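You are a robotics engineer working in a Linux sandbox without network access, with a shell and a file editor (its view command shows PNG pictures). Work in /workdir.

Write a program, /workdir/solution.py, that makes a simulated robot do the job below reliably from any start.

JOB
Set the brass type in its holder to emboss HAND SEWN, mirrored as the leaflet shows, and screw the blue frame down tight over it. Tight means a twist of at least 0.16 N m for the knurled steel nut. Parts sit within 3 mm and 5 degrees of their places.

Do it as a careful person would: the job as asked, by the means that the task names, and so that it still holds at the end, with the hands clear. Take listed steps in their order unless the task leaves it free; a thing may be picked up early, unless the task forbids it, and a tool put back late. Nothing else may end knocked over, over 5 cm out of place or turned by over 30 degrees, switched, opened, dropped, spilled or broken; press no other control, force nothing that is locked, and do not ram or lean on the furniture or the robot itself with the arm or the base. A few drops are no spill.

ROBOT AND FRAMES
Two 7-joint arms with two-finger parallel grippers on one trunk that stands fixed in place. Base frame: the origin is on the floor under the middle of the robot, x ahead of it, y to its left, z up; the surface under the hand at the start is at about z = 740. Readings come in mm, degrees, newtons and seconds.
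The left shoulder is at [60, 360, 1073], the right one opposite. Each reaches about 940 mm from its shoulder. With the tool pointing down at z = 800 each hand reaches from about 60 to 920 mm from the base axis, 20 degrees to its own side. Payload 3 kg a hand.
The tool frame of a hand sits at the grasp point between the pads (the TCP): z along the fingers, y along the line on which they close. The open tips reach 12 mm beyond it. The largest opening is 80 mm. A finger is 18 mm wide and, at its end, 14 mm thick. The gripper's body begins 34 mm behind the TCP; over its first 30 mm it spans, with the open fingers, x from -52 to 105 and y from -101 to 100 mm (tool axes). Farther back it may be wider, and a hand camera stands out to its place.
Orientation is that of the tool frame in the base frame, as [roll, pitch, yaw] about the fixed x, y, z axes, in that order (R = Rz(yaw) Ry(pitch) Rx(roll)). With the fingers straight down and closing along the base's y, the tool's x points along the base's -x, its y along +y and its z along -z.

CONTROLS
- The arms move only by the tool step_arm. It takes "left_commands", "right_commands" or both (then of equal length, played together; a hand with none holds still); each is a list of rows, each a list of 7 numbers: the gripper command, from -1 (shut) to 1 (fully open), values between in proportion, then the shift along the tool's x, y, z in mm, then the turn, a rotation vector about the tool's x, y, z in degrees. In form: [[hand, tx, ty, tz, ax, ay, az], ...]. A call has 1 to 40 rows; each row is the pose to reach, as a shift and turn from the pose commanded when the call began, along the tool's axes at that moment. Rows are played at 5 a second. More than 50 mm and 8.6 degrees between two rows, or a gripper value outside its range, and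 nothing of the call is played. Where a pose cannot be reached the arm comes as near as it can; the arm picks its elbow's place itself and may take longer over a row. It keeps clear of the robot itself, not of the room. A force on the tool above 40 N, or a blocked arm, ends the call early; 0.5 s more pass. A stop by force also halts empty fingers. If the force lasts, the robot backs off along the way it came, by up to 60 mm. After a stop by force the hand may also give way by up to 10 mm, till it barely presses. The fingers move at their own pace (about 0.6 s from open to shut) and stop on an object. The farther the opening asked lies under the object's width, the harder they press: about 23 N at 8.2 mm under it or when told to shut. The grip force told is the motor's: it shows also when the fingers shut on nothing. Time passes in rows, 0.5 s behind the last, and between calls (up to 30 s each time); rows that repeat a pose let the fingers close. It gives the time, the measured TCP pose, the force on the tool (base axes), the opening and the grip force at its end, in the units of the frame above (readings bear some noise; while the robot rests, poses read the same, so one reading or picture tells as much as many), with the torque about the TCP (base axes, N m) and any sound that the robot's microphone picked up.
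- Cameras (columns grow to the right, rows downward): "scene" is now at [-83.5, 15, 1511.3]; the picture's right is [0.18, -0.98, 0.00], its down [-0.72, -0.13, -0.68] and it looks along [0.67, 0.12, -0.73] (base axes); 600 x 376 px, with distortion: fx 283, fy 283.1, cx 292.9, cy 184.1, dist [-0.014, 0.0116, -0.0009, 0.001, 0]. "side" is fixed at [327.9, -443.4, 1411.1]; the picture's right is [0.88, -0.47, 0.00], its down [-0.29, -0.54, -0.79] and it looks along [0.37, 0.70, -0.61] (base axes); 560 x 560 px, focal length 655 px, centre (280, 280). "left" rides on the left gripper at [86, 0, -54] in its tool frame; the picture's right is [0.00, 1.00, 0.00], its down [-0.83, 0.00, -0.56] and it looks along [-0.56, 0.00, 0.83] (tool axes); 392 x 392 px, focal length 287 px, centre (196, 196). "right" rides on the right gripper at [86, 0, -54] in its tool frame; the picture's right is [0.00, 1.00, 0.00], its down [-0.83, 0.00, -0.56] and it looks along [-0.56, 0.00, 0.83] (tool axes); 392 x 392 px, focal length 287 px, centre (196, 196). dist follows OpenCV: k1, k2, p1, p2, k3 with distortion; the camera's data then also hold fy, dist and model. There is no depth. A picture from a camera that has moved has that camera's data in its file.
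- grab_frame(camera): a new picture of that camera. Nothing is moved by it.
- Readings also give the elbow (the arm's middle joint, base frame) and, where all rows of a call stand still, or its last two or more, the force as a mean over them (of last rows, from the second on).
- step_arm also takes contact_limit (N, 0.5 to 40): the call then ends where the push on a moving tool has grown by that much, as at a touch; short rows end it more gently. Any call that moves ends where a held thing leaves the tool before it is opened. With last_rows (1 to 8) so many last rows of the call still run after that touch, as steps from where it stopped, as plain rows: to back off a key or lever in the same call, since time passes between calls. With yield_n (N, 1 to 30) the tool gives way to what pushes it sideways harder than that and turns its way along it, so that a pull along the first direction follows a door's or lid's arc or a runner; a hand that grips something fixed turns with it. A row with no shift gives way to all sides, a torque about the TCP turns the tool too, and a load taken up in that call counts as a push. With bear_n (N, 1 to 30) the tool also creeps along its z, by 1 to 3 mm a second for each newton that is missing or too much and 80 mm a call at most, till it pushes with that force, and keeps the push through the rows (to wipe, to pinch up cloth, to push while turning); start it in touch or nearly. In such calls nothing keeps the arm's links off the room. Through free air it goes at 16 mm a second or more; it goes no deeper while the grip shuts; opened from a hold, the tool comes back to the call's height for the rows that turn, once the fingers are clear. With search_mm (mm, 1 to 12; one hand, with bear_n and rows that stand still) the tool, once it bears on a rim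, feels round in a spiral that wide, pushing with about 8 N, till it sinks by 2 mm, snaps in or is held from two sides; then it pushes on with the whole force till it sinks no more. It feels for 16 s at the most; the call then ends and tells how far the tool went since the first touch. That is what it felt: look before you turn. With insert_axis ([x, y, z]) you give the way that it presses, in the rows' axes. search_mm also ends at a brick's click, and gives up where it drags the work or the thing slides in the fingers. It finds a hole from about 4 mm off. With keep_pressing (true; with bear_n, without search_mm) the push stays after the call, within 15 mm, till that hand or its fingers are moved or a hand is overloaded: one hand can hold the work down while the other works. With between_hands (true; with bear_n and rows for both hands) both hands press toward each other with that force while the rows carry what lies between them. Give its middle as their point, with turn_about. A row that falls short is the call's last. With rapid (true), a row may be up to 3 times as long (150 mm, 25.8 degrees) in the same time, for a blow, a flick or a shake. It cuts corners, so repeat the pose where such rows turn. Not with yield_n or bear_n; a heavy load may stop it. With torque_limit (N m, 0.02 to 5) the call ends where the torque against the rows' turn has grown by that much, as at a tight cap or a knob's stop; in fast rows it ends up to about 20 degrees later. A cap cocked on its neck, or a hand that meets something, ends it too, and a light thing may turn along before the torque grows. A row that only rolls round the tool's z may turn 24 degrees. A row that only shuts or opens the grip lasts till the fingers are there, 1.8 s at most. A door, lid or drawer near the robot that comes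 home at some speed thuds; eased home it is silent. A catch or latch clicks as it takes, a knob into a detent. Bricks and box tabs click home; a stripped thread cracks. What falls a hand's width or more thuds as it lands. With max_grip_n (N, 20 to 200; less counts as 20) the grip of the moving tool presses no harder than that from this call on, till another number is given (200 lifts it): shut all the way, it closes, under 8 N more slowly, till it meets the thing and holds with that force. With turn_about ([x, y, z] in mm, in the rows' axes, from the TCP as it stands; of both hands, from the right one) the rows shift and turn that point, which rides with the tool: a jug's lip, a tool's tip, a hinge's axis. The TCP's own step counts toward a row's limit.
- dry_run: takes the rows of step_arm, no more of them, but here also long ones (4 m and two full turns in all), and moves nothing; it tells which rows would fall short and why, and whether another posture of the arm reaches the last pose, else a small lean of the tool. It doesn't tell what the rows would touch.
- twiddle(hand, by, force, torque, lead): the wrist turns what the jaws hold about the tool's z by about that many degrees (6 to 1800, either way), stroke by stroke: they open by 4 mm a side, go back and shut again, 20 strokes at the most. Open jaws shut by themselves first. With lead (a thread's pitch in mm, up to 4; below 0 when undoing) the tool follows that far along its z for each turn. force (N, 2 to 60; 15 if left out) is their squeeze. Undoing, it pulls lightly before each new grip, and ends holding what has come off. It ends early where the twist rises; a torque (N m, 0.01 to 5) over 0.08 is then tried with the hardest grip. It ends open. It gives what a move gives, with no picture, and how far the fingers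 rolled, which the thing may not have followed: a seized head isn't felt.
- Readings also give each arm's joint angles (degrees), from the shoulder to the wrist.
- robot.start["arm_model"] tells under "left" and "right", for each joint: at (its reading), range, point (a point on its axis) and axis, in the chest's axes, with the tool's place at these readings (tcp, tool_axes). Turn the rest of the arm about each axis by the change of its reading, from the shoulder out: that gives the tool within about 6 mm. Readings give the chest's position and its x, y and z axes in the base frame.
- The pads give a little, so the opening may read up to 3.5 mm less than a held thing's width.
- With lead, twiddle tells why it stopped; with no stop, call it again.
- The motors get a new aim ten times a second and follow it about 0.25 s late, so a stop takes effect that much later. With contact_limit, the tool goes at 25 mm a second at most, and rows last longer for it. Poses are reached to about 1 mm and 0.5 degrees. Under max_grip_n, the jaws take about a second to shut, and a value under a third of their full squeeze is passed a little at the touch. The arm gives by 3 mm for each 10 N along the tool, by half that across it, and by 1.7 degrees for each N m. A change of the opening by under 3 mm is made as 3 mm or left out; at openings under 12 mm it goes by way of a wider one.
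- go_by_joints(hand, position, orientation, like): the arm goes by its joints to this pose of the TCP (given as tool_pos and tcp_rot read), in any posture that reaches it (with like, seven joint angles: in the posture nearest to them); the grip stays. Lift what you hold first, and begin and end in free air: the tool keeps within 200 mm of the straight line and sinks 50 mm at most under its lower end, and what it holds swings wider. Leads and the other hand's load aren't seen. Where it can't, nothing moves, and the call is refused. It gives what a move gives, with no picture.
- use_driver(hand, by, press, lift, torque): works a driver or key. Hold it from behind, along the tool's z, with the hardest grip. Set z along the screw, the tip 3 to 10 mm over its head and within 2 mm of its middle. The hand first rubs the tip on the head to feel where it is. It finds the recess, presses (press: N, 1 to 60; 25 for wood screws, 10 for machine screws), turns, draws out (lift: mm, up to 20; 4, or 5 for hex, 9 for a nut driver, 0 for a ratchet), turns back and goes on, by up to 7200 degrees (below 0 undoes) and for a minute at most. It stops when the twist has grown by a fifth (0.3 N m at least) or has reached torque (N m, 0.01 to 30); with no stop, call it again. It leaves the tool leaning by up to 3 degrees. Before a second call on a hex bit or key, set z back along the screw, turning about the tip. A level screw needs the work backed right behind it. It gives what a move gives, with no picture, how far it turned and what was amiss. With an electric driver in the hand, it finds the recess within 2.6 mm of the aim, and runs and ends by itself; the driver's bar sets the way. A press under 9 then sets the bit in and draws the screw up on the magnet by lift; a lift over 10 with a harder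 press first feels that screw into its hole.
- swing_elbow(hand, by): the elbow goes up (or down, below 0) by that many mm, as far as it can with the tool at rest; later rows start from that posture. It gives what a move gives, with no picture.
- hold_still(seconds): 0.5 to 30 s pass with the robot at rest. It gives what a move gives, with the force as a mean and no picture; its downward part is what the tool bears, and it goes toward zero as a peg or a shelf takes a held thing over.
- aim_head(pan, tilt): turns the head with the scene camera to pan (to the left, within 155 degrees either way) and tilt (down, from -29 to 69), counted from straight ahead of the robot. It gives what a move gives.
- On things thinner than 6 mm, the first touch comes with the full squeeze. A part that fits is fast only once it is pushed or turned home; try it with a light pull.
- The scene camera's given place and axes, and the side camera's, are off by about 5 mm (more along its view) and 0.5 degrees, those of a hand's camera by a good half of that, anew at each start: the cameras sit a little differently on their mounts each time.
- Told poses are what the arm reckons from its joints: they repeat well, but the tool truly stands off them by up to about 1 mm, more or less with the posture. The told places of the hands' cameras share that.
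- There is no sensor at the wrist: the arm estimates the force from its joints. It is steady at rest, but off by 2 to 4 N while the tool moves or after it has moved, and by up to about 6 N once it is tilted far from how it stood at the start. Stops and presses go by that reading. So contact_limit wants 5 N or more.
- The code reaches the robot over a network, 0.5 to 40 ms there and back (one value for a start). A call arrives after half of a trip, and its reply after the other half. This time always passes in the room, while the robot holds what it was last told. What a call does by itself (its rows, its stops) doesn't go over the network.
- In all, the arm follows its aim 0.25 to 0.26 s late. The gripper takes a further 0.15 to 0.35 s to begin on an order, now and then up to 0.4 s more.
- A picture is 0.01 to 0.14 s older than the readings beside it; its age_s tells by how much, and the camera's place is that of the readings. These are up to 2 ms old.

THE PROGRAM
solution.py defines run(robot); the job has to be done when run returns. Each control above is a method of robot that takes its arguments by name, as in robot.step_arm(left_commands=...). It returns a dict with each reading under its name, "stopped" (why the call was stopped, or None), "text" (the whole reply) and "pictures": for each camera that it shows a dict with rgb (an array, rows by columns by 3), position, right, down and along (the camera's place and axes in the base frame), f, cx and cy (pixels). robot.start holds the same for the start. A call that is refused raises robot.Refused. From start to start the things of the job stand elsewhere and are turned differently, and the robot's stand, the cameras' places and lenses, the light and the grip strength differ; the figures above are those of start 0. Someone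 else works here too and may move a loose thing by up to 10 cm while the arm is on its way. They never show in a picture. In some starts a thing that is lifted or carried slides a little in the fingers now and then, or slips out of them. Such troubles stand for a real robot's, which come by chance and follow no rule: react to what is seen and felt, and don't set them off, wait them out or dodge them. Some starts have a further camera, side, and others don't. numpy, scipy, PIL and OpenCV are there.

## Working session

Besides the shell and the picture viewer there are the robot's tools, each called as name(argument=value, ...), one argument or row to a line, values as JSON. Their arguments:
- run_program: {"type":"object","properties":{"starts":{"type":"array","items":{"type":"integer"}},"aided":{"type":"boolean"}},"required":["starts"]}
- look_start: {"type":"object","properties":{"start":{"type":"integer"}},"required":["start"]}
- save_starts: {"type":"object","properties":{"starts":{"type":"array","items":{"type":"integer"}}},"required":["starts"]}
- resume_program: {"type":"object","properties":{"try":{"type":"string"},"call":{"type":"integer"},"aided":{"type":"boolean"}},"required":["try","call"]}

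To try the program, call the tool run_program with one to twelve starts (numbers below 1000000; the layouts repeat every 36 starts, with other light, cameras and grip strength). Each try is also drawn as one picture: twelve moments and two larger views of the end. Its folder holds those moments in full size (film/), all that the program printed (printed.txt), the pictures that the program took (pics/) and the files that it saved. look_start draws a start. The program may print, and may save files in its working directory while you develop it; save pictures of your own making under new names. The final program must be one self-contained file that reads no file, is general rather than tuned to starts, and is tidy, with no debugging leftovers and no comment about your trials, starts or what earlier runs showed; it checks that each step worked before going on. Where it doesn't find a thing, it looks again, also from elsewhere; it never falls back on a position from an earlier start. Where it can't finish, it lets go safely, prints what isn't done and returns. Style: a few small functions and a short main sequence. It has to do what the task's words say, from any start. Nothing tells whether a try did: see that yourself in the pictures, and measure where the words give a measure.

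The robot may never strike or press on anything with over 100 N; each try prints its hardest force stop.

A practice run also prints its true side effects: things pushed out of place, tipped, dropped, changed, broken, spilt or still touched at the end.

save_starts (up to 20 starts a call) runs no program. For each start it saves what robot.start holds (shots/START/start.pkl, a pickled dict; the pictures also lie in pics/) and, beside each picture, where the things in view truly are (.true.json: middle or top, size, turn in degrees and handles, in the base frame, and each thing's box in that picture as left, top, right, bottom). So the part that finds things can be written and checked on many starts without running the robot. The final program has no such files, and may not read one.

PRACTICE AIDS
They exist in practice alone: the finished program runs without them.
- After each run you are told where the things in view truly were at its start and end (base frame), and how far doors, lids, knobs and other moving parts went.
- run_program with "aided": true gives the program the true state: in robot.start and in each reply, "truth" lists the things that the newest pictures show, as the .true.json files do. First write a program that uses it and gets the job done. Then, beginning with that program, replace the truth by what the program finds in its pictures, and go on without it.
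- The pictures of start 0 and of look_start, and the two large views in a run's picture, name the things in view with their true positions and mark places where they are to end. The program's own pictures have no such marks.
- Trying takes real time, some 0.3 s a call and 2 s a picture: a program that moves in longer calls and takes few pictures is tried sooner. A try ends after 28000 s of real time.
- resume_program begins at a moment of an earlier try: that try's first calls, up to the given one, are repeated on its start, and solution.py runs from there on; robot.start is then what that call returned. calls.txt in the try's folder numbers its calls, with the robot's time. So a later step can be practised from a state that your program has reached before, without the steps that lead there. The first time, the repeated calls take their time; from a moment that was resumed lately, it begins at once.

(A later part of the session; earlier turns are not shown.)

View /workdir/v/s0_side.png

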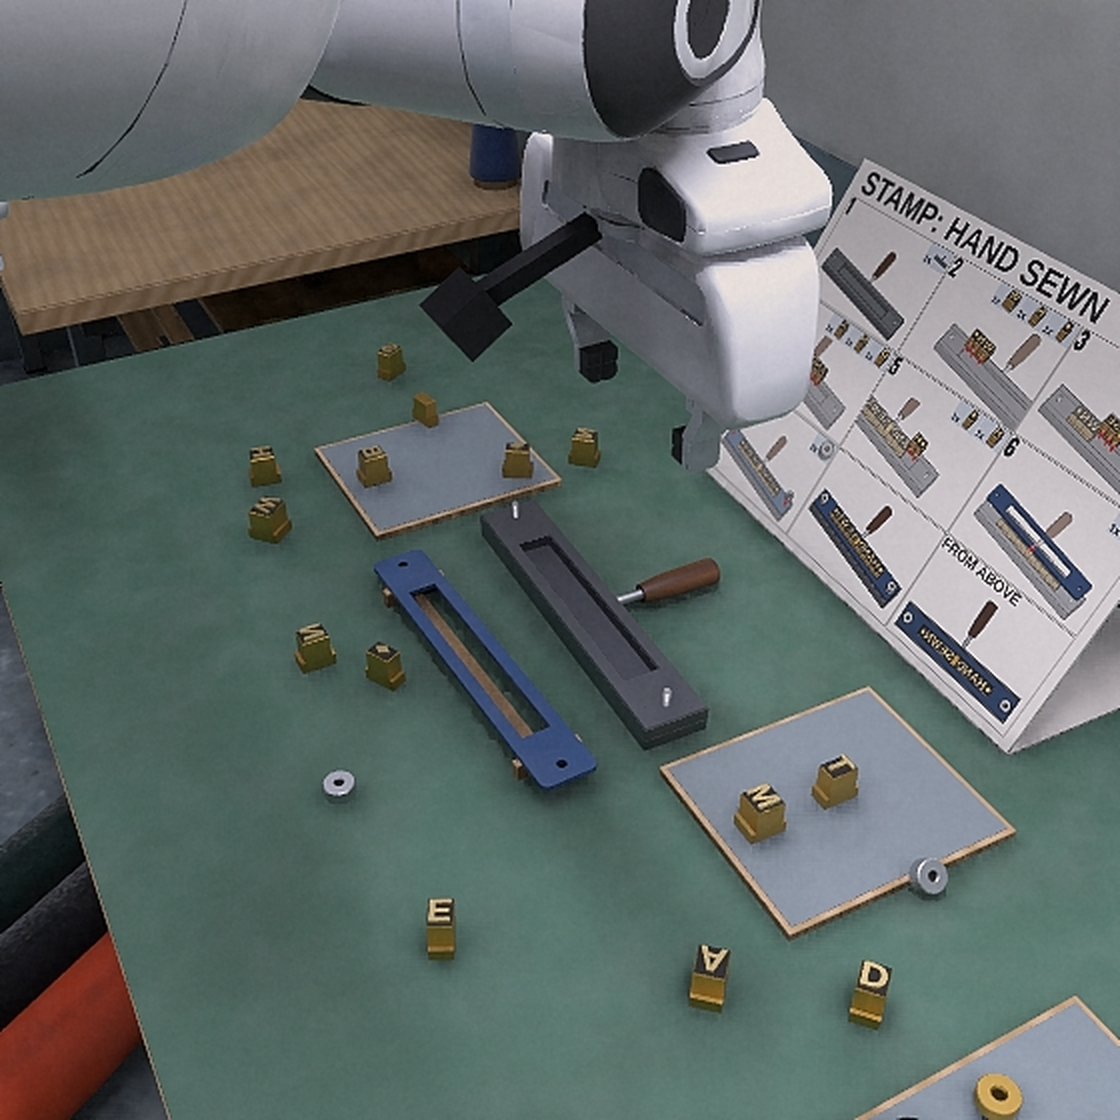

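View /workdir/v/s0_right.png

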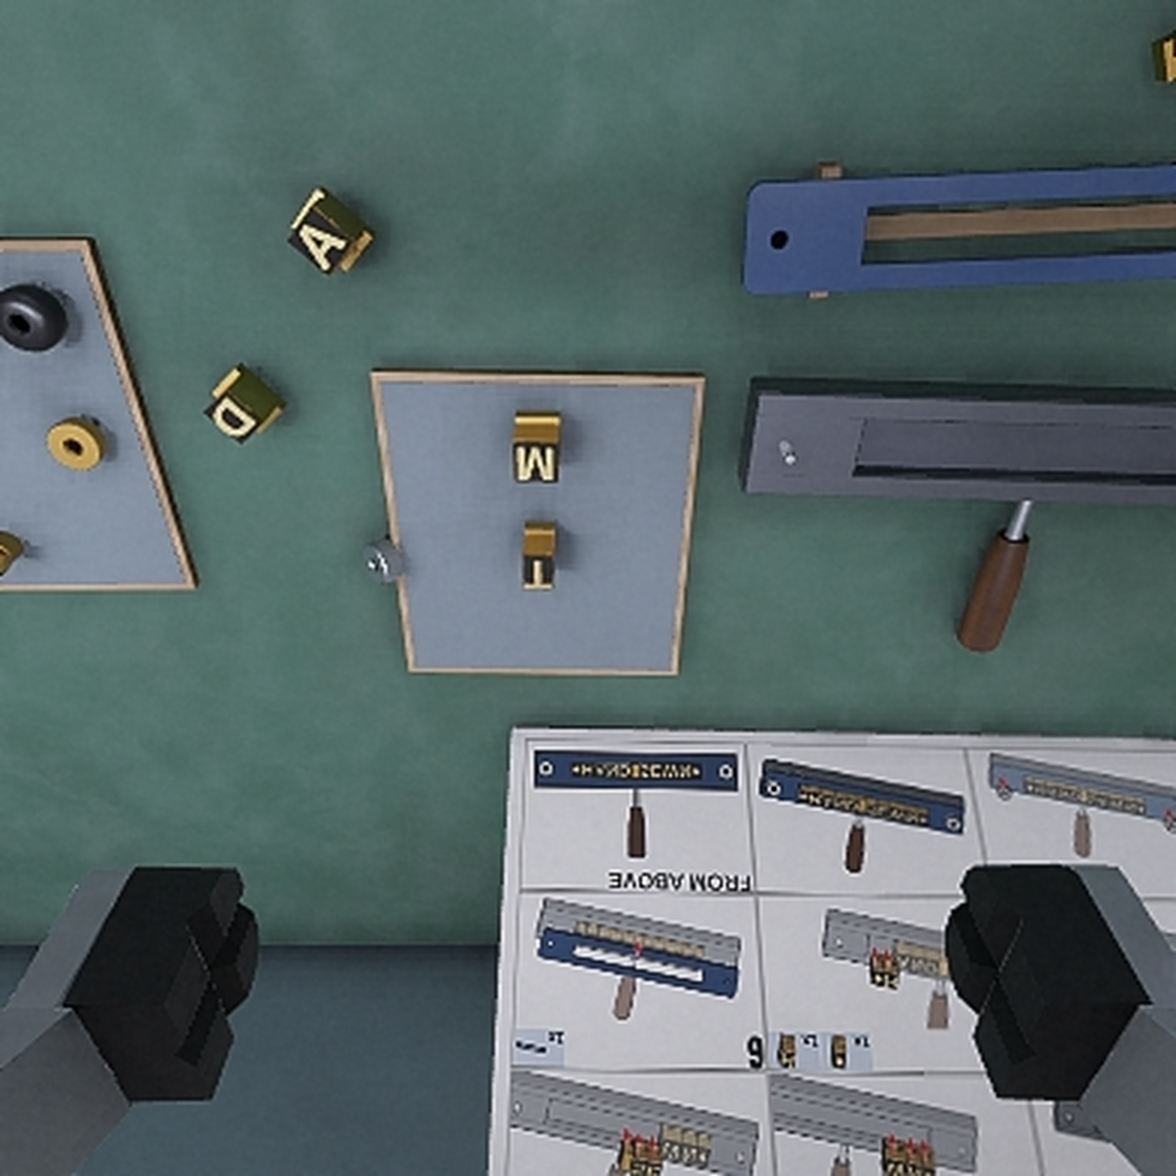

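```bash
cd /workdir; grep -c . ov.txt; awk '/START/{s=$2; print $0} !/START/{ if ($0 !~ / 0 \[7[0-9.]+, 7[0-9.]+\] $/) print "     TILT",$0}' ov.txt; grep -E "holder|frame" ov.txt | awk '{print}' | paste - - | cut -c1-220
```

```text
612
START 0 ['scene', 'right', 'left', 'side'] [371.3, 427.1, 1077.1] [627.1, 30.4, 1085.7] [10.6, 47.2]
     TILT     knurled steel nut [785.0, -80.0, 751.0] [22.0, 21.0, 11.0] -150.0 45 [736.0, 766.0] 
START 1 ['scene', 'right', 'left', 'side'] [429.2, 418.8, 1036.6] [409.0, -36.1, 1067.3] [8.3, 49.0]
START 2 ['scene', 'right', 'left', 'side'] [421.3, 491.1, 1088.6] [575.1, 116.3, 1060.2] [20.9, 48.6]
START 3 ['scene', 'right', 'left', 'side'] [412.2, 310.9, 982.5] [539.0, -154.0, 1045.5] [12.2, 43.9]
START 4 ['scene', 'right', 'left', 'side'] [469.0, 454.4, 980.5] [480.3, -68.6, 1039.2] [5.4, 47.9]
     TILT     letter d type block [823.0, -29.0, 749.0] [18.0, 27.0, 32.0] -178.0 90 [740.0, 757.0] 
     TILT     letter s type block [644.0, 511.0, 748.0] [16.0, 27.0, 32.0] -164.0 90 [740.0, 756.0] 
START 5 ['scene', 'right', 'left', 'side'] [511.2, 404.0, 1036.5] [482.9, -44.6, 1006.8] [8.6, 50.2]
     TILT     diamond type block [481.0, -116.0, 747.0] [14.0, 27.0, 32.0] -44.0 90 [740.0, 754.0] 
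     TILT     letter n type block [484.0, 405.0, 748.0] [16.0, 27.0, 32.0] 144.0 90 [740.0, 756.0] 
START 6 ['scene', 'right', 'left', 'side'] [493.1, 489.9, 986.1] [689.5, -19.6, 992.1] [25.4, 50.5]
     TILT     letter d type block [676.0, 108.0, 752.0] [18.0, 27.0, 32.0] -26.0 100 [736.0, 768.0] 
START 7 ['scene', 'right', 'left', 'side'] [427.1, 370.5, 1003.5] [483.6, -45.3, 1029.1] [7.9, 48.8]
START 8 ['scene', 'right', 'left', 'side'] [525.9, 418.0, 1025.7] [588.5, 34.1, 1061.8] [15.5, 47.2]
START 9 ['scene', 'right', 'left', 'side'] [374.4, 376.2, 1074.5] [539.5, 7.6, 994.8] [15.8, 47.4]
     TILT     letter n type block [593.0, 546.0, 759.0] [16.0, 27.0, 32.0] 113.0 21 [740.0, 779.0] 
START 10 ['scene', 'right', 'left', 'side'] [439.3, 390.9, 1005.4] [554.1, 36.1, 1038.7] [19.2, 48.7]
START 11 ['scene', 'right', 'left', 'side'] [366.7, 398.6, 1025.9] [540.0, -12.9, 982.0] [19.8, 45.0]
START 12 ['scene', 'right', 'left', 'side'] [433.1, 447.2, 1008.0] [531.3, -47.4, 990.7] [11.8, 49.3]
START 13 ['scene', 'right', 'left', 'side'] [468.6, 455.1, 1036.3] [479.6, -72.8, 1037.9] [14.9, 46.4]
START 14 ['scene', 'right', 'left', 'side'] [458.7, 515.6, 989.1] [643.5, -15.7, 1063.5] [16.3, 46.5]
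START 15 ['scene', 'right', 'left', 'side'] [555.2, 346.8, 998.6] [482.7, -45.3, 981.0] [11.7, 49.7]
START 16 ['scene', 'right', 'left', 'side'] [452.3, 500.9, 1002.8] [483.1, 42.9, 1018.6] [15.5, 47.4]
START 17 ['scene', 'right', 'left', 'side'] [426.7, 363.2, 1065.1] [541.5, -110.6, 1022.5] [6.3, 47.3]
     TILT     knurled steel nut [770.0, -182.0, 750.0] [22.0, 21.0, 11.0] -45.0 36 [738.0, 763.0] 
START 18 ['scene', 'right', 'left', 'side'] [575.6, 312.0, 1056.6] [534.7, -116.7, 1051.0] [8.7, 47.3]
START 19 ['scene', 'right', 'left', 'side'] [403.7, 339.7, 1024.0] [478.9, -77.7, 1010.7] [9.5, 46.8]
START 20 ['scene', 'right', 'left', 'side'] [475.1, 397.0, 1079.9] [409.3, -31.3, 1080.2] [6.4, 47.6]
     TILT     letter s type block [824.0, 430.0, 752.0] [16.0, 27.0, 32.0] 97.0 100 [736.0, 768.0] 
START 21 ['scene', 'right', 'left', 'side'] [439.1, 471.4, 1050.3] [481.9, -55.5, 1017.7] [8.5, 48.9]
     TILT     letter d type block [488.0, -145.0, 749.0] [18.0, 27.0, 32.0] -50.0 90 [740.0, 757.0] 
START 22 ['scene', 'right', 'left', 'side'] [457.6, 409.2, 1044.5] [675.1, 8.0, 1006.2] [8.5, 48.6]
     TILT     letter e type block [716.0, -169.0, 760.0] [16.0, 27.0, 32.0] 113.0 29 [739.0, 781.0] 
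     TILT     letter w type block [641.0, 453.0, 759.0] [25.0, 27.0, 32.0] -170.0 21 [740.0, 779.0] 
     TILT     stamp leaflet [885.0, 49.0, 873.0] [420.0, 193.0, 265.0] -90.0 0 [740.0, 1005.0] 
START 23 ['scene', 'right', 'left', 'side'] [462.8, 514.7, 1054.2] [481.7, -54.8, 1022.5] [10.6, 47.6]
START 24 ['scene', 'right', 'left', 'side'] [365.8, 371.0, 1039.5] [544.3, 1.2, 1087.6] [13.2, 51.8]
START 25 ['scene', 'right', 'left', 'side'] [413.2, 483.3, 1078.7] [407.6, 49.6, 1063.6] [16.8, 48.1]
START 26 ['scene', 'right', 'left', 'side'] [493.6, 269.2, 1011.1] [573.2, -174.7, 1062.7] [5.4, 48.8]
     TILT     letter a type block [639.0, -260.0, 749.0] [19.0, 27.0, 32.0] 110.0 90 [740.0, 759.0] 
START 27 ['scene', 'right', 'left', 'side'] [378.8, 420.1, 1000.6] [483.3, 43.4, 1010.3] [21.5, 49.2]
START 28 ['scene', 'right', 'left', 'side'] [485.7, 447.2, 989.1] [484.8, -5.8, 1086.9] [9.6, 49.5]
     TILT     letter e type block [485.0, -160.0, 748.0] [16.0, 27.0, 32.0] -7.0 90 [740.0, 755.0] 
START 29 ['scene', 'right', 'left', 'side'] [448.1, 294.7, 997.6] [677.4, -109.8, 1070.5] [14.6, 49.5]
START 30 ['scene', 'right', 'left', 'side'] [401.1, 385.8, 991.1] [405.8, -62.5, 1065.2] [1.7, 50.7]
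     TILT     blank space block [502.0, 310.0, 757.0] [12.0, 27.0, 26.0] 115.0 22 [739.0, 775.0] 
START 31 ['scene', 'right', 'left', 'side'] [357.9, 377.4, 1069.0] [482.3, -50.5, 1019.3] [16.9, 51.9]
START 32 ['scene', 'right', 'left', 'side'] [394.6, 473.7, 1065.1] [619.0, 19.8, 1018.0] [9.5, 49.7]
START 33 ['scene', 'right', 'left', 'side'] [483.7, 434.0, 1048.3] [526.7, 37.5, 1074.9] [18.8, 49.0]
START 34 ['scene', 'right', 'left', 'side'] [495.2, 371.0, 1084.9] [482.4, -45.4, 1015.4] [19.5, 49.7]
     TILT     letter s type block [578.0, 511.0, 748.0] [16.0, 27.0, 32.0] 45.0 90 [740.0, 756.0] 
START 35 ['scene', 'right', 'left', 'side'] [356.9, 426.8, 1029.5] [485.1, 18.3, 1012.3] [9.3, 49.9]
    blue clamp frame [619.0, 236.0, 756.0] [285.0, 44.0, 5.0] -88.0 0 [754.0, 759.0] 	    type holder [766.0, 247.0, 758.0] [289.0, 147.0, 37.0] -92.0 0 [740.0, 777.0] 
    blue clamp frame [585.0, 219.0, 756.0] [285.0, 44.0, 5.0] -90.0 0 [754.0, 759.0] 	    type holder [703.0, 200.0, 758.0] [289.0, 147.0, 37.0] -90.0 0 [740.0, 777.0] 
    blue clamp frame [580.0, 258.0, 756.0] [285.0, 44.0, 5.0] -89.0 0 [754.0, 759.0] 	    type holder [726.0, 248.0, 758.0] [289.0, 147.0, 37.0] -85.0 0 [740.0, 777.0] 
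    blue clamp frame [615.0, 150.0, 756.0] [285.0, 44.0, 5.0] -90.0 0 [754.0, 759.0] 	    type holder [746.0, 159.0, 758.0] [289.0, 147.0, 37.0] -85.0 0 [740.0, 777.0] 
    blue clamp frame [618.0, 145.0, 756.0] [285.0, 44.0, 5.0] -86.0 0 [754.0, 759.0] 	    type holder [763.0, 152.0, 758.0] [289.0, 147.0, 37.0] -84.0 0 [740.0, 777.0] 
    blue clamp frame [515.0, 100.0, 756.0] [285.0, 44.0, 5.0] -90.0 0 [754.0, 759.0] 	    type holder [653.0, 100.0, 758.0] [289.0, 147.0, 37.0] -90.0 0 [740.0, 777.0] 
    blue clamp frame [517.0, 255.0, 756.0] [285.0, 44.0, 5.0] -85.0 0 [754.0, 759.0] 	    type holder [667.0, 260.0, 758.0] [289.0, 147.0, 37.0] -93.0 0 [740.0, 777.0] 
    blue clamp frame [576.0, 157.0, 756.0] [285.0, 44.0, 5.0] -91.0 0 [754.0, 759.0] 	    type holder [726.0, 151.0, 758.0] [289.0, 147.0, 37.0] -96.0 0 [740.0, 777.0] 
    blue clamp frame [568.0, 238.0, 756.0] [285.0, 44.0, 5.0] -90.0 0 [754.0, 759.0] 	    type holder [690.0, 240.0, 758.0] [289.0, 147.0, 37.0] -88.0 0 [740.0, 777.0] 
    blue clamp frame [575.0, 303.0, 756.0] [285.0, 44.0, 5.0] -92.0 0 [754.0, 759.0] 	    type holder [715.0, 261.0, 758.0] [289.0, 147.0, 37.0] -89.0 0 [740.0, 777.0] 
    blue clamp frame [503.0, 242.0, 756.0] [285.0, 44.0, 5.0] -87.0 0 [754.0, 759.0] 	    type holder [649.0, 195.0, 758.0] [289.0, 147.0, 37.0] -91.0 0 [740.0, 777.0] 
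    blue clamp frame [617.0, 247.0, 756.0] [285.0, 44.0, 5.0] -89.0 0 [754.0, 759.0] 	    type holder [777.0, 241.0, 758.0] [289.0, 147.0, 37.0] -93.0 0 [740.0, 777.0] 
    blue clamp frame [515.0, 137.0, 756.0] [285.0, 44.0, 5.0] -90.0 0 [754.0, 759.0] 	    type holder [631.0, 133.0, 758.0] [289.0, 147.0, 37.0] -90.0 0 [740.0, 777.0] 
    blue clamp frame [569.0, 201.0, 756.0] [285.0, 44.0, 5.0] -91.0 0 [754.0, 759.0] 	    type holder [721.0, 199.0, 758.0] [289.0, 147.0, 37.0] -97.0 0 [740.0, 777.0] 
    blue clamp frame [624.0, 310.0, 756.0] [285.0, 44.0, 5.0] -88.0 0 [754.0, 759.0] 	    type holder [757.0, 304.0, 758.0] [289.0, 147.0, 37.0] -95.0 0 [740.0, 777.0] 
    blue clamp frame [565.0, 150.0, 756.0] [285.0, 44.0, 5.0] -90.0 0 [754.0, 759.0] 	    type holder [714.0, 139.0, 758.0] [289.0, 147.0, 37.0] -85.0 0 [740.0, 777.0] 
    blue clamp frame [600.0, 162.0, 756.0] [285.0, 44.0, 5.0] -91.0 0 [754.0, 759.0] 	    type holder [730.0, 202.0, 758.0] [289.0, 147.0, 37.0] -92.0 0 [740.0, 777.0] 
    blue clamp frame [592.0, 162.0, 756.0] [285.0, 44.0, 5.0] -86.0 0 [754.0, 759.0] 	    type holder [774.0, 152.0, 758.0] [289.0, 147.0, 37.0] -91.0 0 [740.0, 777.0] 
    blue clamp frame [615.0, 150.0, 756.0] [285.0, 44.0, 5.0] -90.0 0 [754.0, 759.0] 	    type holder [744.0, 135.0, 758.0] [289.0, 147.0, 37.0] -92.0 0 [740.0, 777.0] 
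    blue clamp frame [615.0, 150.0, 756.0] [285.0, 44.0, 5.0] -90.0 0 [754.0, 759.0] 	    type holder [734.0, 149.0, 758.0] [289.0, 147.0, 37.0] -91.0 0 [740.0, 777.0] 
    blue clamp frame [569.0, 180.0, 756.0] [285.0, 44.0, 5.0] -90.0 0 [754.0, 759.0] 	    type holder [742.0, 156.0, 758.0] [289.0, 147.0, 37.0] -91.0 0 [740.0, 777.0] 
    blue clamp frame [523.0, 218.0, 756.0] [285.0, 44.0, 5.0] -100.0 0 [754.0, 759.0] 	    type holder [675.0, 208.0, 758.0] [289.0, 147.0, 37.0] -83.0 0 [740.0, 777.0] 
    blue clamp frame [515.0, 100.0, 756.0] [285.0, 44.0, 5.0] -90.0 0 [754.0, 759.0] 	    type holder [638.0, 102.0, 758.0] [289.0, 147.0, 37.0] -89.0 0 [740.0, 777.0] 
    blue clamp frame [566.0, 208.0, 756.0] [285.0, 44.0, 5.0] -92.0 0 [754.0, 759.0] 	    type holder [708.0, 212.0, 758.0] [289.0, 147.0, 37.0] -93.0 0 [740.0, 777.0] 
    blue clamp frame [515.0, 150.0, 756.0] [285.0, 44.0, 5.0] -90.0 0 [754.0, 759.0] 	    type holder [645.0, 156.0, 758.0] [289.0, 147.0, 37.0] -84.0 0 [740.0, 777.0] 
    blue clamp frame [509.0, 291.0, 756.0] [285.0, 44.0, 5.0] -90.0 0 [754.0, 759.0] 	    type holder [647.0, 290.0, 758.0] [289.0, 147.0, 37.0] -86.0 0 [740.0, 777.0] 
    blue clamp frame [504.0, 90.0, 756.0] [285.0, 44.0, 5.0] -93.0 0 [754.0, 759.0] 	    type holder [637.0, 95.0, 758.0] [289.0, 147.0, 37.0] -92.0 0 [740.0, 777.0] 
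    blue clamp frame [499.0, 260.0, 756.0] [285.0, 44.0, 5.0] -89.0 0 [754.0, 759.0] 	    type holder [638.0, 256.0, 758.0] [289.0, 147.0, 37.0] -91.0 0 [740.0, 777.0] 
    blue clamp frame [511.0, 149.0, 756.0] [285.0, 44.0, 5.0] -90.0 0 [754.0, 759.0] 	    type holder [680.0, 145.0, 758.0] [289.0, 147.0, 37.0] -86.0 0 [740.0, 777.0] 
    blue clamp frame [578.0, 143.0, 756.0] [285.0, 44.0, 5.0] -89.0 0 [754.0, 759.0] 	    type holder [711.0, 139.0, 758.0] [289.0, 147.0, 37.0] 92.0 0 [740.0, 777.0] 
    blue clamp frame [510.0, 82.0, 756.0] [285.0, 44.0, 5.0] -94.0 0 [754.0, 759.0] 	    type holder [637.0, 102.0, 758.0] [289.0, 147.0, 37.0] -92.0 0 [740.0, 777.0] 
    blue clamp frame [515.0, 200.0, 756.0] [285.0, 44.0, 5.0] -90.0 0 [754.0, 759.0] 	    type holder [641.0, 202.0, 758.0] [289.0, 147.0, 37.0] -90.0 0 [740.0, 777.0] 
    blue clamp frame [546.0, 262.0, 756.0] [285.0, 44.0, 5.0] -89.0 0 [754.0, 759.0] 	    type holder [678.0, 242.0, 758.0] [289.0, 147.0, 37.0] -87.0 0 [740.0, 777.0] 
    blue clamp frame [556.0, 221.0, 756.0] [285.0, 44.0, 5.0] -94.0 0 [754.0, 759.0] 	    type holder [413.0, 183.0, 758.0] [289.0, 147.0, 37.0] 85.0 0 [740.0, 777.0] 
    blue clamp frame [580.0, 166.0, 756.0] [285.0, 44.0, 5.0] -89.0 0 [754.0, 759.0] 	    type holder [732.0, 136.0, 758.0] [289.0, 147.0, 37.0] -93.0 0 [740.0, 777.0] 
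    blue clamp frame [547.0, 160.0, 756.0] [285.0, 44.0, 5.0] -91.0 0 [754.0, 759.0] 	    type holder [671.0, 148.0, 758.0] [289.0, 147.0, 37.0] -90.0 0 [740.0, 777.0] 
```

```bash
cd /workdir; python3 -c "
from PIL import Image
import os
ims=[]
for s in range(36):
    p=f'shots/{s}/pics/000_side.png'
    print(s,os.path.exists(p),end='; ')
W=Image.new('RGB',(600*3,376*4))
for i,s in enumerate(range(1,13)):
    W.paste(Image.open(f'shots/{s}/pics/000_scene.png'),((i%3)*600,(i//3)*376))
W.save('v/scenes.png')
"; cut -d'[' -f1 ov.txt | grep -v START | sort | uniq -c
```

```text
0 True; 1 True; 2 True; 3 True; 4 True; 5 True; 6 True; 7 True; 8 True; 9 True; 10 True; 11 True; 12 True; 13 True; 14 True; 15 True; 16 True; 17 True; 18 True; 19 True; 20 True; 21 True; 22 True; 23 True; 24 True; 25 True; 26 True; 27 True; 28 True; 29 True; 30 True; 31 True; 32 True; 33 True; 34 True; 35 True;      36     blank space block 
     36     blue clamp frame 
     72     diamond type block 
     72     knurled steel nut 
     36     letter a type block 
     14     letter b type block 
     36     letter d type block 
     36     letter e type block 
     36     letter h type block 
     20     letter m type block 
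     72     letter n type block 
     36     letter s type block 
      1     letter t type block 
     36     letter w type block 
      1     stamp leaflet 
     36     type holder 
```

View /workdir/v/scenes.png

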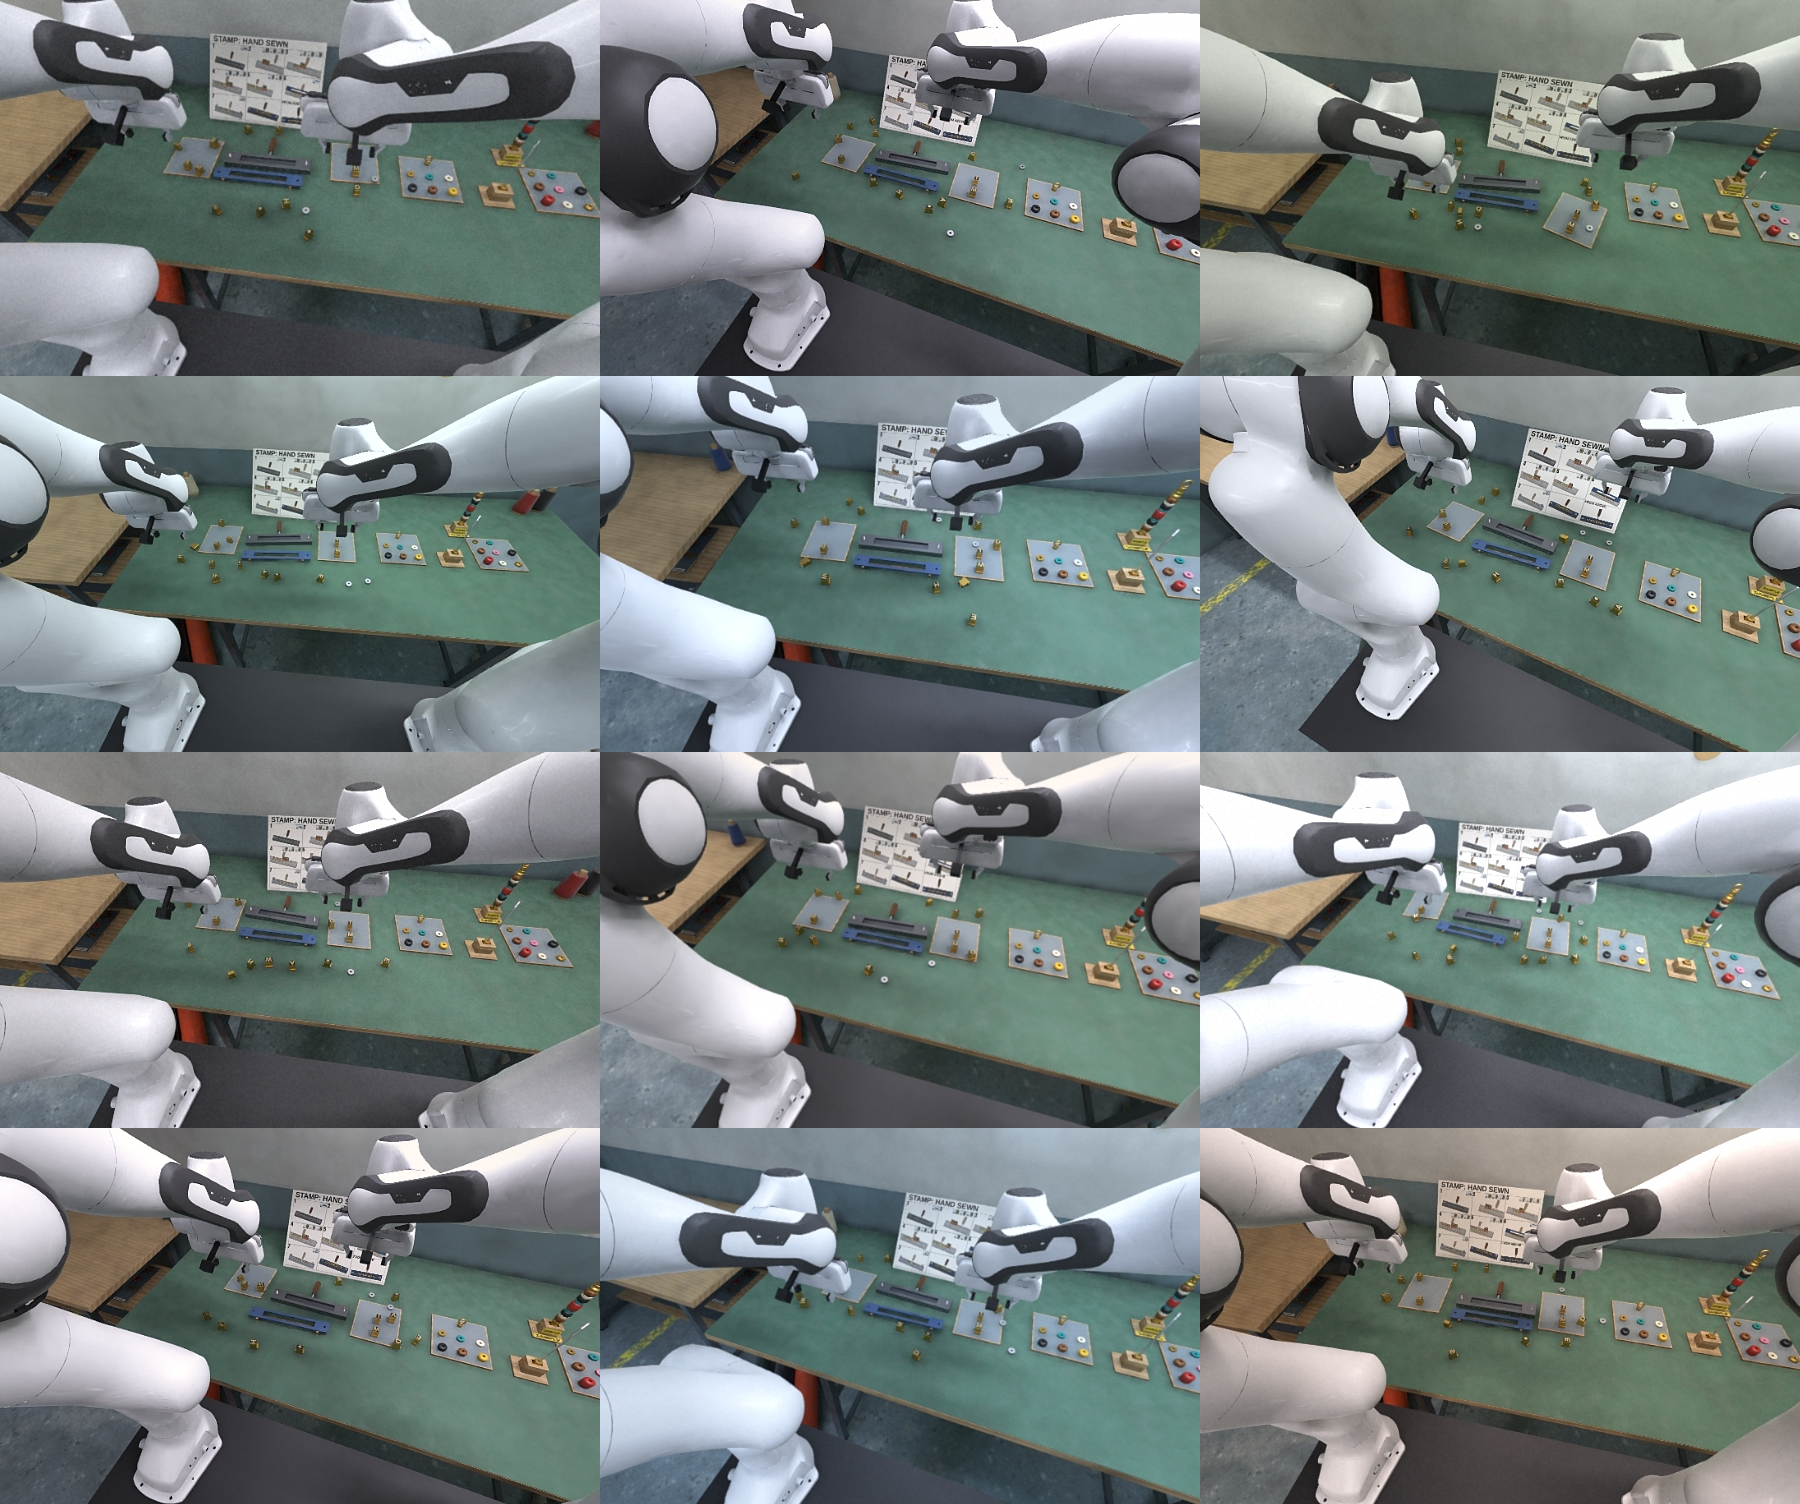

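```bash
cd /workdir; cat > lib0.py <<'E'
import numpy as np, pickle
from scipy.spatial.transform import Rotation as Rot
def rpy(a): return Rot.from_euler('xyz',a,degrees=True).as_matrix()
def Rz(a): return Rot.from_euler('z',a,degrees=True).as_matrix()
def Ry(a): return Rot.from_euler('y',a,degrees=True).as_matrix()
def Rx(a): return Rot.from_euler('x',a,degrees=True).as_matrix()
DOWN=np.diag([-1.,1,-1])
class B:
    def __init__(s,robot):
        s.r=robot; s.last=robot.start; s.grip={'left':1,'right':1}; s.pics=[]
    def pose(s,h):
        return np.array(s.last[h+'_tool_pos'],float), rpy(s.last[h+'_tcp_rot'])
    def move(s,h,p,R,grip=None,step=40,**kw):
        if grip is not None: s.grip[h]=grip
        p0,R0=s.pose(h)
        d=R0.T@(np.array(p,float)-p0); w=Rot.from_matrix(R0.T@R).as_rotvec(degrees=True)
        n=int(max(1,np.ceil(np.linalg.norm(d)/step),np.ceil(np.linalg.norm(w)/8)))
        rows=[[s.grip[h],*(d*k/n),*(w*k/n)] for k in range(1,n+1)]
        s.last=s.r.step_arm(**{h+'_commands':[[float(x) for x in r] for r in rows]},**kw)
        p1,R1=s.pose(h)
        print('move',h,np.round(p,1),'err',np.round(p1-p,1),np.round(Rot.from_matrix(R1.T@R).as_rotvec(degrees=True),1),s.last['stopped'],'t',s.last['time'],list(s.last.get('pictures',{})))
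        return s.last
    def snap(s,c,tag=''):
        r=s.r.grab_frame(camera=c)
        p=dict(r['pictures'][c]); p['tag']=tag; p['truth']=r.get('truth'); 
        if c in s.grip: p['tcp']=s.pose(c)
        s.pics.append(p)
        return r
    def view(s,h,target,dist,yaw,pitch,tag=''):
        R=Rz(yaw)@Ry(-pitch)@DOWN
        al=R@np.array([-0.564,0,0.8258]); cam=np.array(target)-al*dist
        s.move(h,cam-R@np.array([86,0,-54.]),R)
        return s.snap(h,tag)
E
cat lib0.py > solution.py; cat >> solution.py <<'E'
def run(robot):
    b=B(robot)
    print(robot.start.keys())
    r=b.snap('right'); print(r.keys(), r['text'])
    b.move('left',[400,600,1050],DOWN)
    print(b.last['text'])
    for y in (80,200,320):
        b.view('right',[965,y,800],200,0,20,'leaf')
    for y in (80,200,320):
        b.view('right',[990,y,900],200,0,25,'leaf')
    b.view('right',[720,247,760],330,0,-20,'holder')
    b.view('right',[720,140,760],190,0,-20,'holder')
    b.view('right',[720,130,760],170,90,0,'holder')
    b.view('right',[620,130,755],170,90,0,'frame')
    b.view('right',[620,140,755],170,0,0,'frame')
    b.view('right',[497,26,760],150,0,0,'e')
    b.view('right',[497,26,760],150,60,0,'e')
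    b.view('right',[486,171,745],140,0,0,'nut')
    b.view('right',[785,-80,750],150,0,0,'nut')
    b.view('right',[785,-80,750],150,90,0,'nut')
    b.move('right',[600,0,1000],DOWN)
    pickle.dump(b.pics,open('pics.pkl','wb'))
E
```

```text
(no output)
```

run_program(
  starts=[0],
  aided=true,
)

```text
start 0: the program ran to its end; ended at 30 s after 35 calls; force stops 0; side effects: none; picture: runs/003_start0/film.png
truly, at the start (base frame, mm): type holder middle [766.0, 247.0, 758.0], turned -92.0 degrees; diamond type block middle [763.0, 452.0, 764.0], turned -122.0 degrees; letter n type block middle [832.0, 452.0, 756.0], turned -133.0 degrees; letter w type block middle [539.0, 481.0, 756.0], turned -140.0 degrees; letter e type block middle [497.0, 26.0, 756.0], turned 153.0 degrees; letter s type block middle [737.0, 690.0, 756.0], turned 121.0 degrees; blank space block middle [726.0, 576.0, 761.0], turned 12.0 degrees; letter d type block middle [696.0, -132.0, 756.0], turned 131.0 degrees; letter n type block middle [516.0, 305.0, 756.0], turned -90.0 degrees; letter a type block middle [621.0, -79.0, 756.0], turned 137.0 degrees; letter h type block middle [561.0, 563.0, 756.0], turned 79.0 degrees; diamond type block middle [556.0, 261.0, 756.0], turned -153.0 degrees; blue clamp frame middle [619.0, 236.0, 756.0], turned -88.0 degrees; knurled steel nut middle [785.0, -80.0, 751.0], turned -150.0 degrees; knurled steel nut middle [486.0, 171.0, 745.0], turned -50.0 degrees; letter m type block middle [715.0, 5.0, 764.0], turned -91.0 degrees
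truly, at the end (base frame, mm): type holder middle [766.0, 247.0, 758.0], turned -92.0 degrees; diamond type block middle [763.0, 452.0, 764.0], turned -122.0 degrees; letter n type block middle [832.0, 452.0, 756.0], turned -133.0 degrees; letter w type block middle [539.0, 481.0, 756.0], turned -140.0 degrees; letter e type block middle [497.0, 26.0, 756.0], turned 153.0 degrees; letter s type block middle [737.0, 690.0, 756.0], turned 121.0 degrees; blank space block middle [726.0, 576.0, 761.0], turned 12.0 degrees; letter d type block middle [696.0, -132.0, 756.0], turned 131.0 degrees; letter n type block middle [516.0, 305.0, 756.0], turned -90.0 degrees; letter a type block middle [621.0, -79.0, 756.0], turned 137.0 degrees; letter h type block middle [561.0, 563.0, 756.0], turned 79.0 degrees; diamond type block middle [556.0, 261.0, 756.0], turned -153.0 degrees; blue clamp frame middle [619.0, 236.0, 756.0], turned -88.0 degrees; knurled steel nut middle [785.0, -80.0, 751.0], turned -150.0 degrees; knurled steel nut middle [486.0, 171.0, 745.0], turned -50.0 degrees; letter m type block middle [715.0, 5.0, 764.0], turned -91.0 degrees
hest position', 'chest axes', 'head pan, tilt', 'truth', 'pictures', 'arm_model'])
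dict_keys(['stopped', 'text', 'taken', 'truth', 'pictures']) taken
move left [ 400  600 1050] err [0.1 0.5 0.2] [-0.2 -0.  -0.1] None t 1.6 []
time: 1.6
left_tool_pos: [400.1, 600.5, 1050.2]
left_tcp_rot: [-179.8, 0.0, 179.9]
left_contact_force: [0.7, -1.3, -0.5]
left_torque: [0.06, 0.05, 0.0]
left_gripper_width: 80.0
left_grasp_force: 0.1
left_joint angles: [-18.4, -22.2, -16.2, 144.2, -7.0, 57.5, -29.7]
left_elbow: [8.9, 367.0, 1395.9]
right_tool_pos: [627.1, 30.3, 1085.9]
right_tcp_rot: [-180.0, 0.1, 180.0]
right_contact_force: [-0.6, 0.1, -0.4]
right_torque: [-0.01, -0.02, 0.05]
right_gripper_width: 80.0
right_grasp_force: 0.2
right_joint angles: [30.7, 25.2, 4.9, 81.6, -2.2, 73.3, 35.8]
right_elbow: [236.1, -247.1, 1323.9]
left joints allow a turn about the tool's z of: [220.0, -160.0]
chest position: [-0.1, -0.2, 1073.1]
chest axes: [[1.0, 0.0, 0.0001], [0.0, 1.0, 0.0002], [-0.0001, -0.0002, 1.0]]
head pan, tilt: [10.6, 47.2]
move right [901.8  80.  895.3] err [-118.9  -21.3   81.6] [-0.2 -8.4  0. ] None t 3.6 []
move right [901.8 200.  895.3] err [-119.1 -140.5   80.6] [-0.2 -8.4  0. ] None t 4.3 []
move right [901.8 320.  895.3] err [-119.6 -259.9   80.1] [-0.2 -8.4  0. ] None t 5.1 []
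move right [918.7  80.  989.4] err [-135.7  -19.8  -13.9] [ -0.1 -13.3   0. ] None t 5.8 []
move right [918.7 200.  989.4] err [-135.6 -139.8  -13.8] [ -0.1 -13.3   0. ] None t 6.6 []
move right [918.7 320.  989.4] err [-136.  -258.9  -13.9] [ -0.1 -13.3   0. ] None t 7.3 []
move right [700.7 247.  999.6] err [  80.9 -185.1  -24. ] [-0.1 31.7 -0. ] None t 8.0 []
move right [735.3 140.  863.9] err [ 44.9 -77.4 110.5] [ 0.2 31.2  0.1] None t 8.8 []
move right [720.  120.1 846.4] err [ 14.7 -15.2  32. ] [ -2.4   2.4 -22.2] None t 11.3 []
move right [620.  120.1 841.4] err [-0.4 -0.6 -0.5] [-0.1 -0.3 -0.2] None t 12.9 []
move right [610.1 140.  841.4] err [-0.3  1.2  0.5] [ 0.1 -0.1 -0.1] None t 16.0 []
move right [498.4  26.  829.9] err [ 0.3 -1.  -0.5] [ 0.3  0.  -0. ] None t 17.5 []
move right [497.7  27.2 829.9] err [0.4 0.9 0.3] [-0.1 -0.1  0.3] None t 19.7 []
move right [493.  171.  806.6] err [ 0.5 -1.4  0.7] [ 0.1 -0.3 -0.6] None t 21.8 []
move right [786.4 -80.  819.9] err [1.4 3.4 1. ] [ 0.2 -0.   0.5] None t 24.4 []
move right [785.  -78.6 819.9] err [ 0.6 -0.1  0. ] [-0.4 -0.5  0.2] None t 27.3 []
move right [ 600    0 1000] err [ 0.5 -0.7  0.4] [ 0.4 -0.1 -0.4] None t 30.2 []
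```

```bash
cd /workdir; ls runs/003_start0 runs/003_start0/pics | head -60; cat > mont.py <<'E'
import sys
from PIL import Image
def mont(files,out,cols=3,scale=1.5,crop=None):
    ims=[f if not isinstance(f,str) else Image.open(f).convert('RGB') for f in files]
    ims=[Image.fromarray(i) if not isinstance(i,Image.Image) else i for i in ims]
    if crop: ims=[i.crop(crop) for i in ims]
    ims=[i.resize((int(i.width*scale),int(i.height*scale)),Image.LANCZOS) for i in ims]
    w=max(i.width for i in ims);h=max(i.height for i in ims)
    W=Image.new('RGB',(w*cols,h*((len(ims)+cols-1)//cols)))
    for k,i in enumerate(ims): W.paste(i,((k%cols)*w,(k//cols)*h))
    W.save(out)
if __name__=='__main__':
    mont(sys.argv[4:],sys.argv[1],int(sys.argv[2]),float(sys.argv[3]))
E
python3 -c "
import pickle
from mont import mont
P=pickle.load(open('runs/003_start0/pics.pkl','rb'))
print([p['tag'] for p in P])
mont([P[i]['rgb'] for i in (9,10,12,13,14,15)],'v/a.png',3,1.6)
"
```

```text
runs/003_start0:
calls.txt
film
film.png
pics
pics.pkl
printed.txt
solution.py

runs/003_start0/pics:
000_left.json
000_left.png
000_right.json
000_right.png
000_scene.json
000_scene.png
000_side.json
000_side.png
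001_right.json
001_right.png
004_right.json
004_right.png
006_right.json
006_right.png
009_right.json
009_right.png
011_right.json
011_right.png
013_right.json
013_right.png
015_right.json
015_right.png
017_right.json
017_right.png
019_right.json
019_right.png
022_right.json
022_right.png
024_right.json
024_right.png
026_right.json
026_right.png
029_right.json
029_right.png
031_right.json
031_right.png
033_right.json
033_right.png
036_right.json
036_right.png
038_right.json
038_right.png
['', 'leaf', 'leaf', 'leaf', 'leaf', 'leaf', 'leaf', 'holder', 'holder', 'holder', 'frame', 'frame', 'e', 'e', 'nut', 'nut', 'nut']
```

View /workdir/v/a.png

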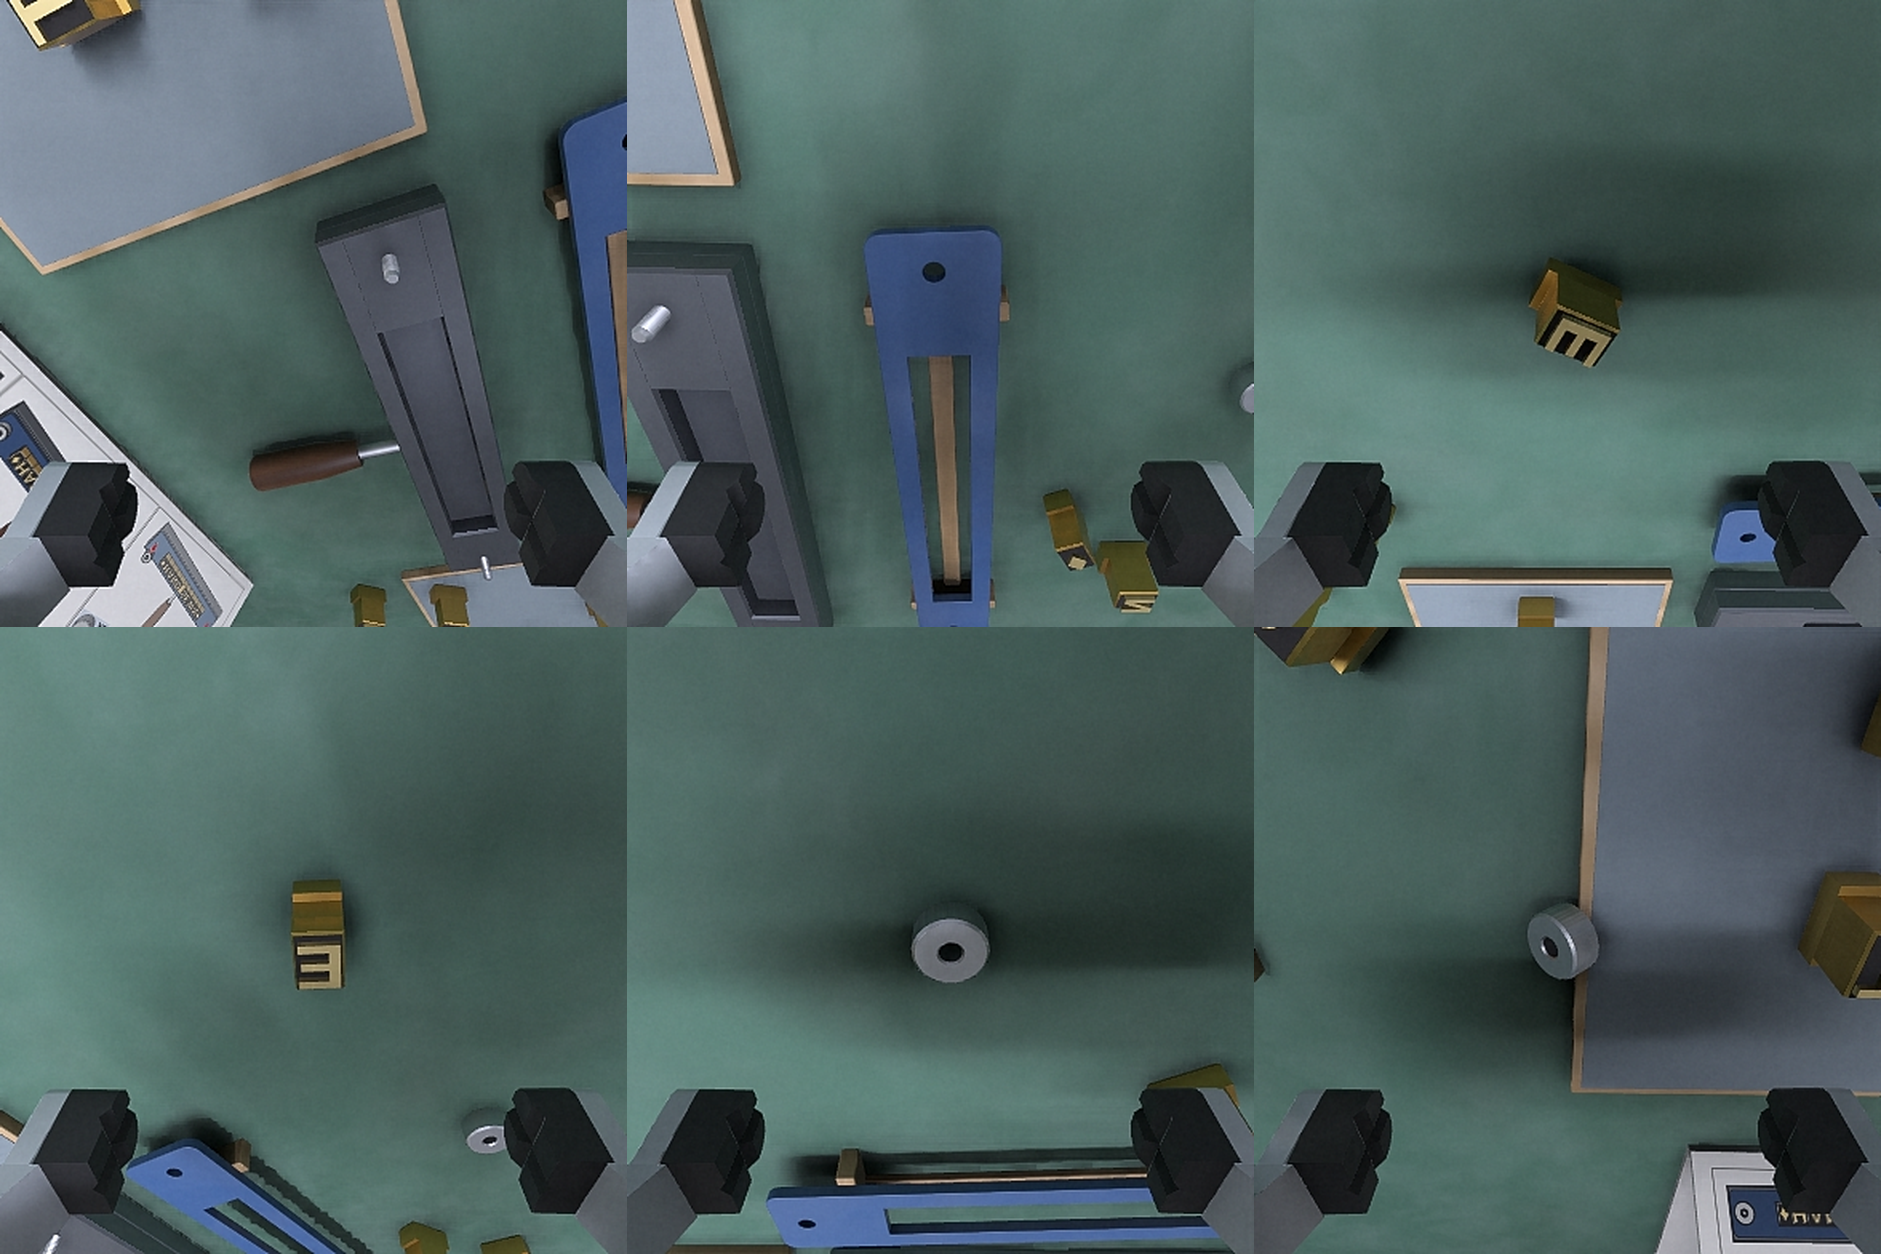

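```bash
cd /workdir; cat lib0.py > solution.py; cat >> solution.py <<'E'
def run(robot):
    b=B(robot)
    b.move('right',[450,-300,1050],DOWN)
    b.move('left',[600,300,1000],DOWN)
    for y in (330,200,70):
        b.view('left',[930,y,790],190,0,15,'leaf')
    for y in (70,200,330):
        b.view('left',[960,y,870],190,0,25,'leaf')
    for y in (330,200,70):
        b.view('left',[985,y,950],190,0,30,'leaf')
    b.move('left',[700,300,1000],DOWN)
    b.view('left',[720,247,760],300,0,-25,'holder')
    b.view('left',[720,340,760],170,0,-20,'holder')
    b.view('left',[720,150,760],170,0,-20,'holder')
    b.view('left',[720,350,760],150,-90,0,'holder')
    b.view('left',[720,250,760],150,-90,0,'holder')
    b.view('left',[720,150,760],150,-90,0,'holder')
    b.view('left',[620,150,760],150,-90,0,'frame')
    b.view('left',[620,350,760],150,-90,0,'frame')
    for (x,y,z) in [(556,261,772),(516,305,772),(539,481,772),(561,563,772),(737,690,772),(726,576,774),(763,452,780)]:
        for yaw in (-60,0,60):
            b.view('left',[x,y,z-8],135,yaw,0,'blk')
    b.move('left',[600,400,1000],DOWN)
    pickle.dump(b.pics,open('pics.pkl','wb'))
E
```

```text
(no output)
```

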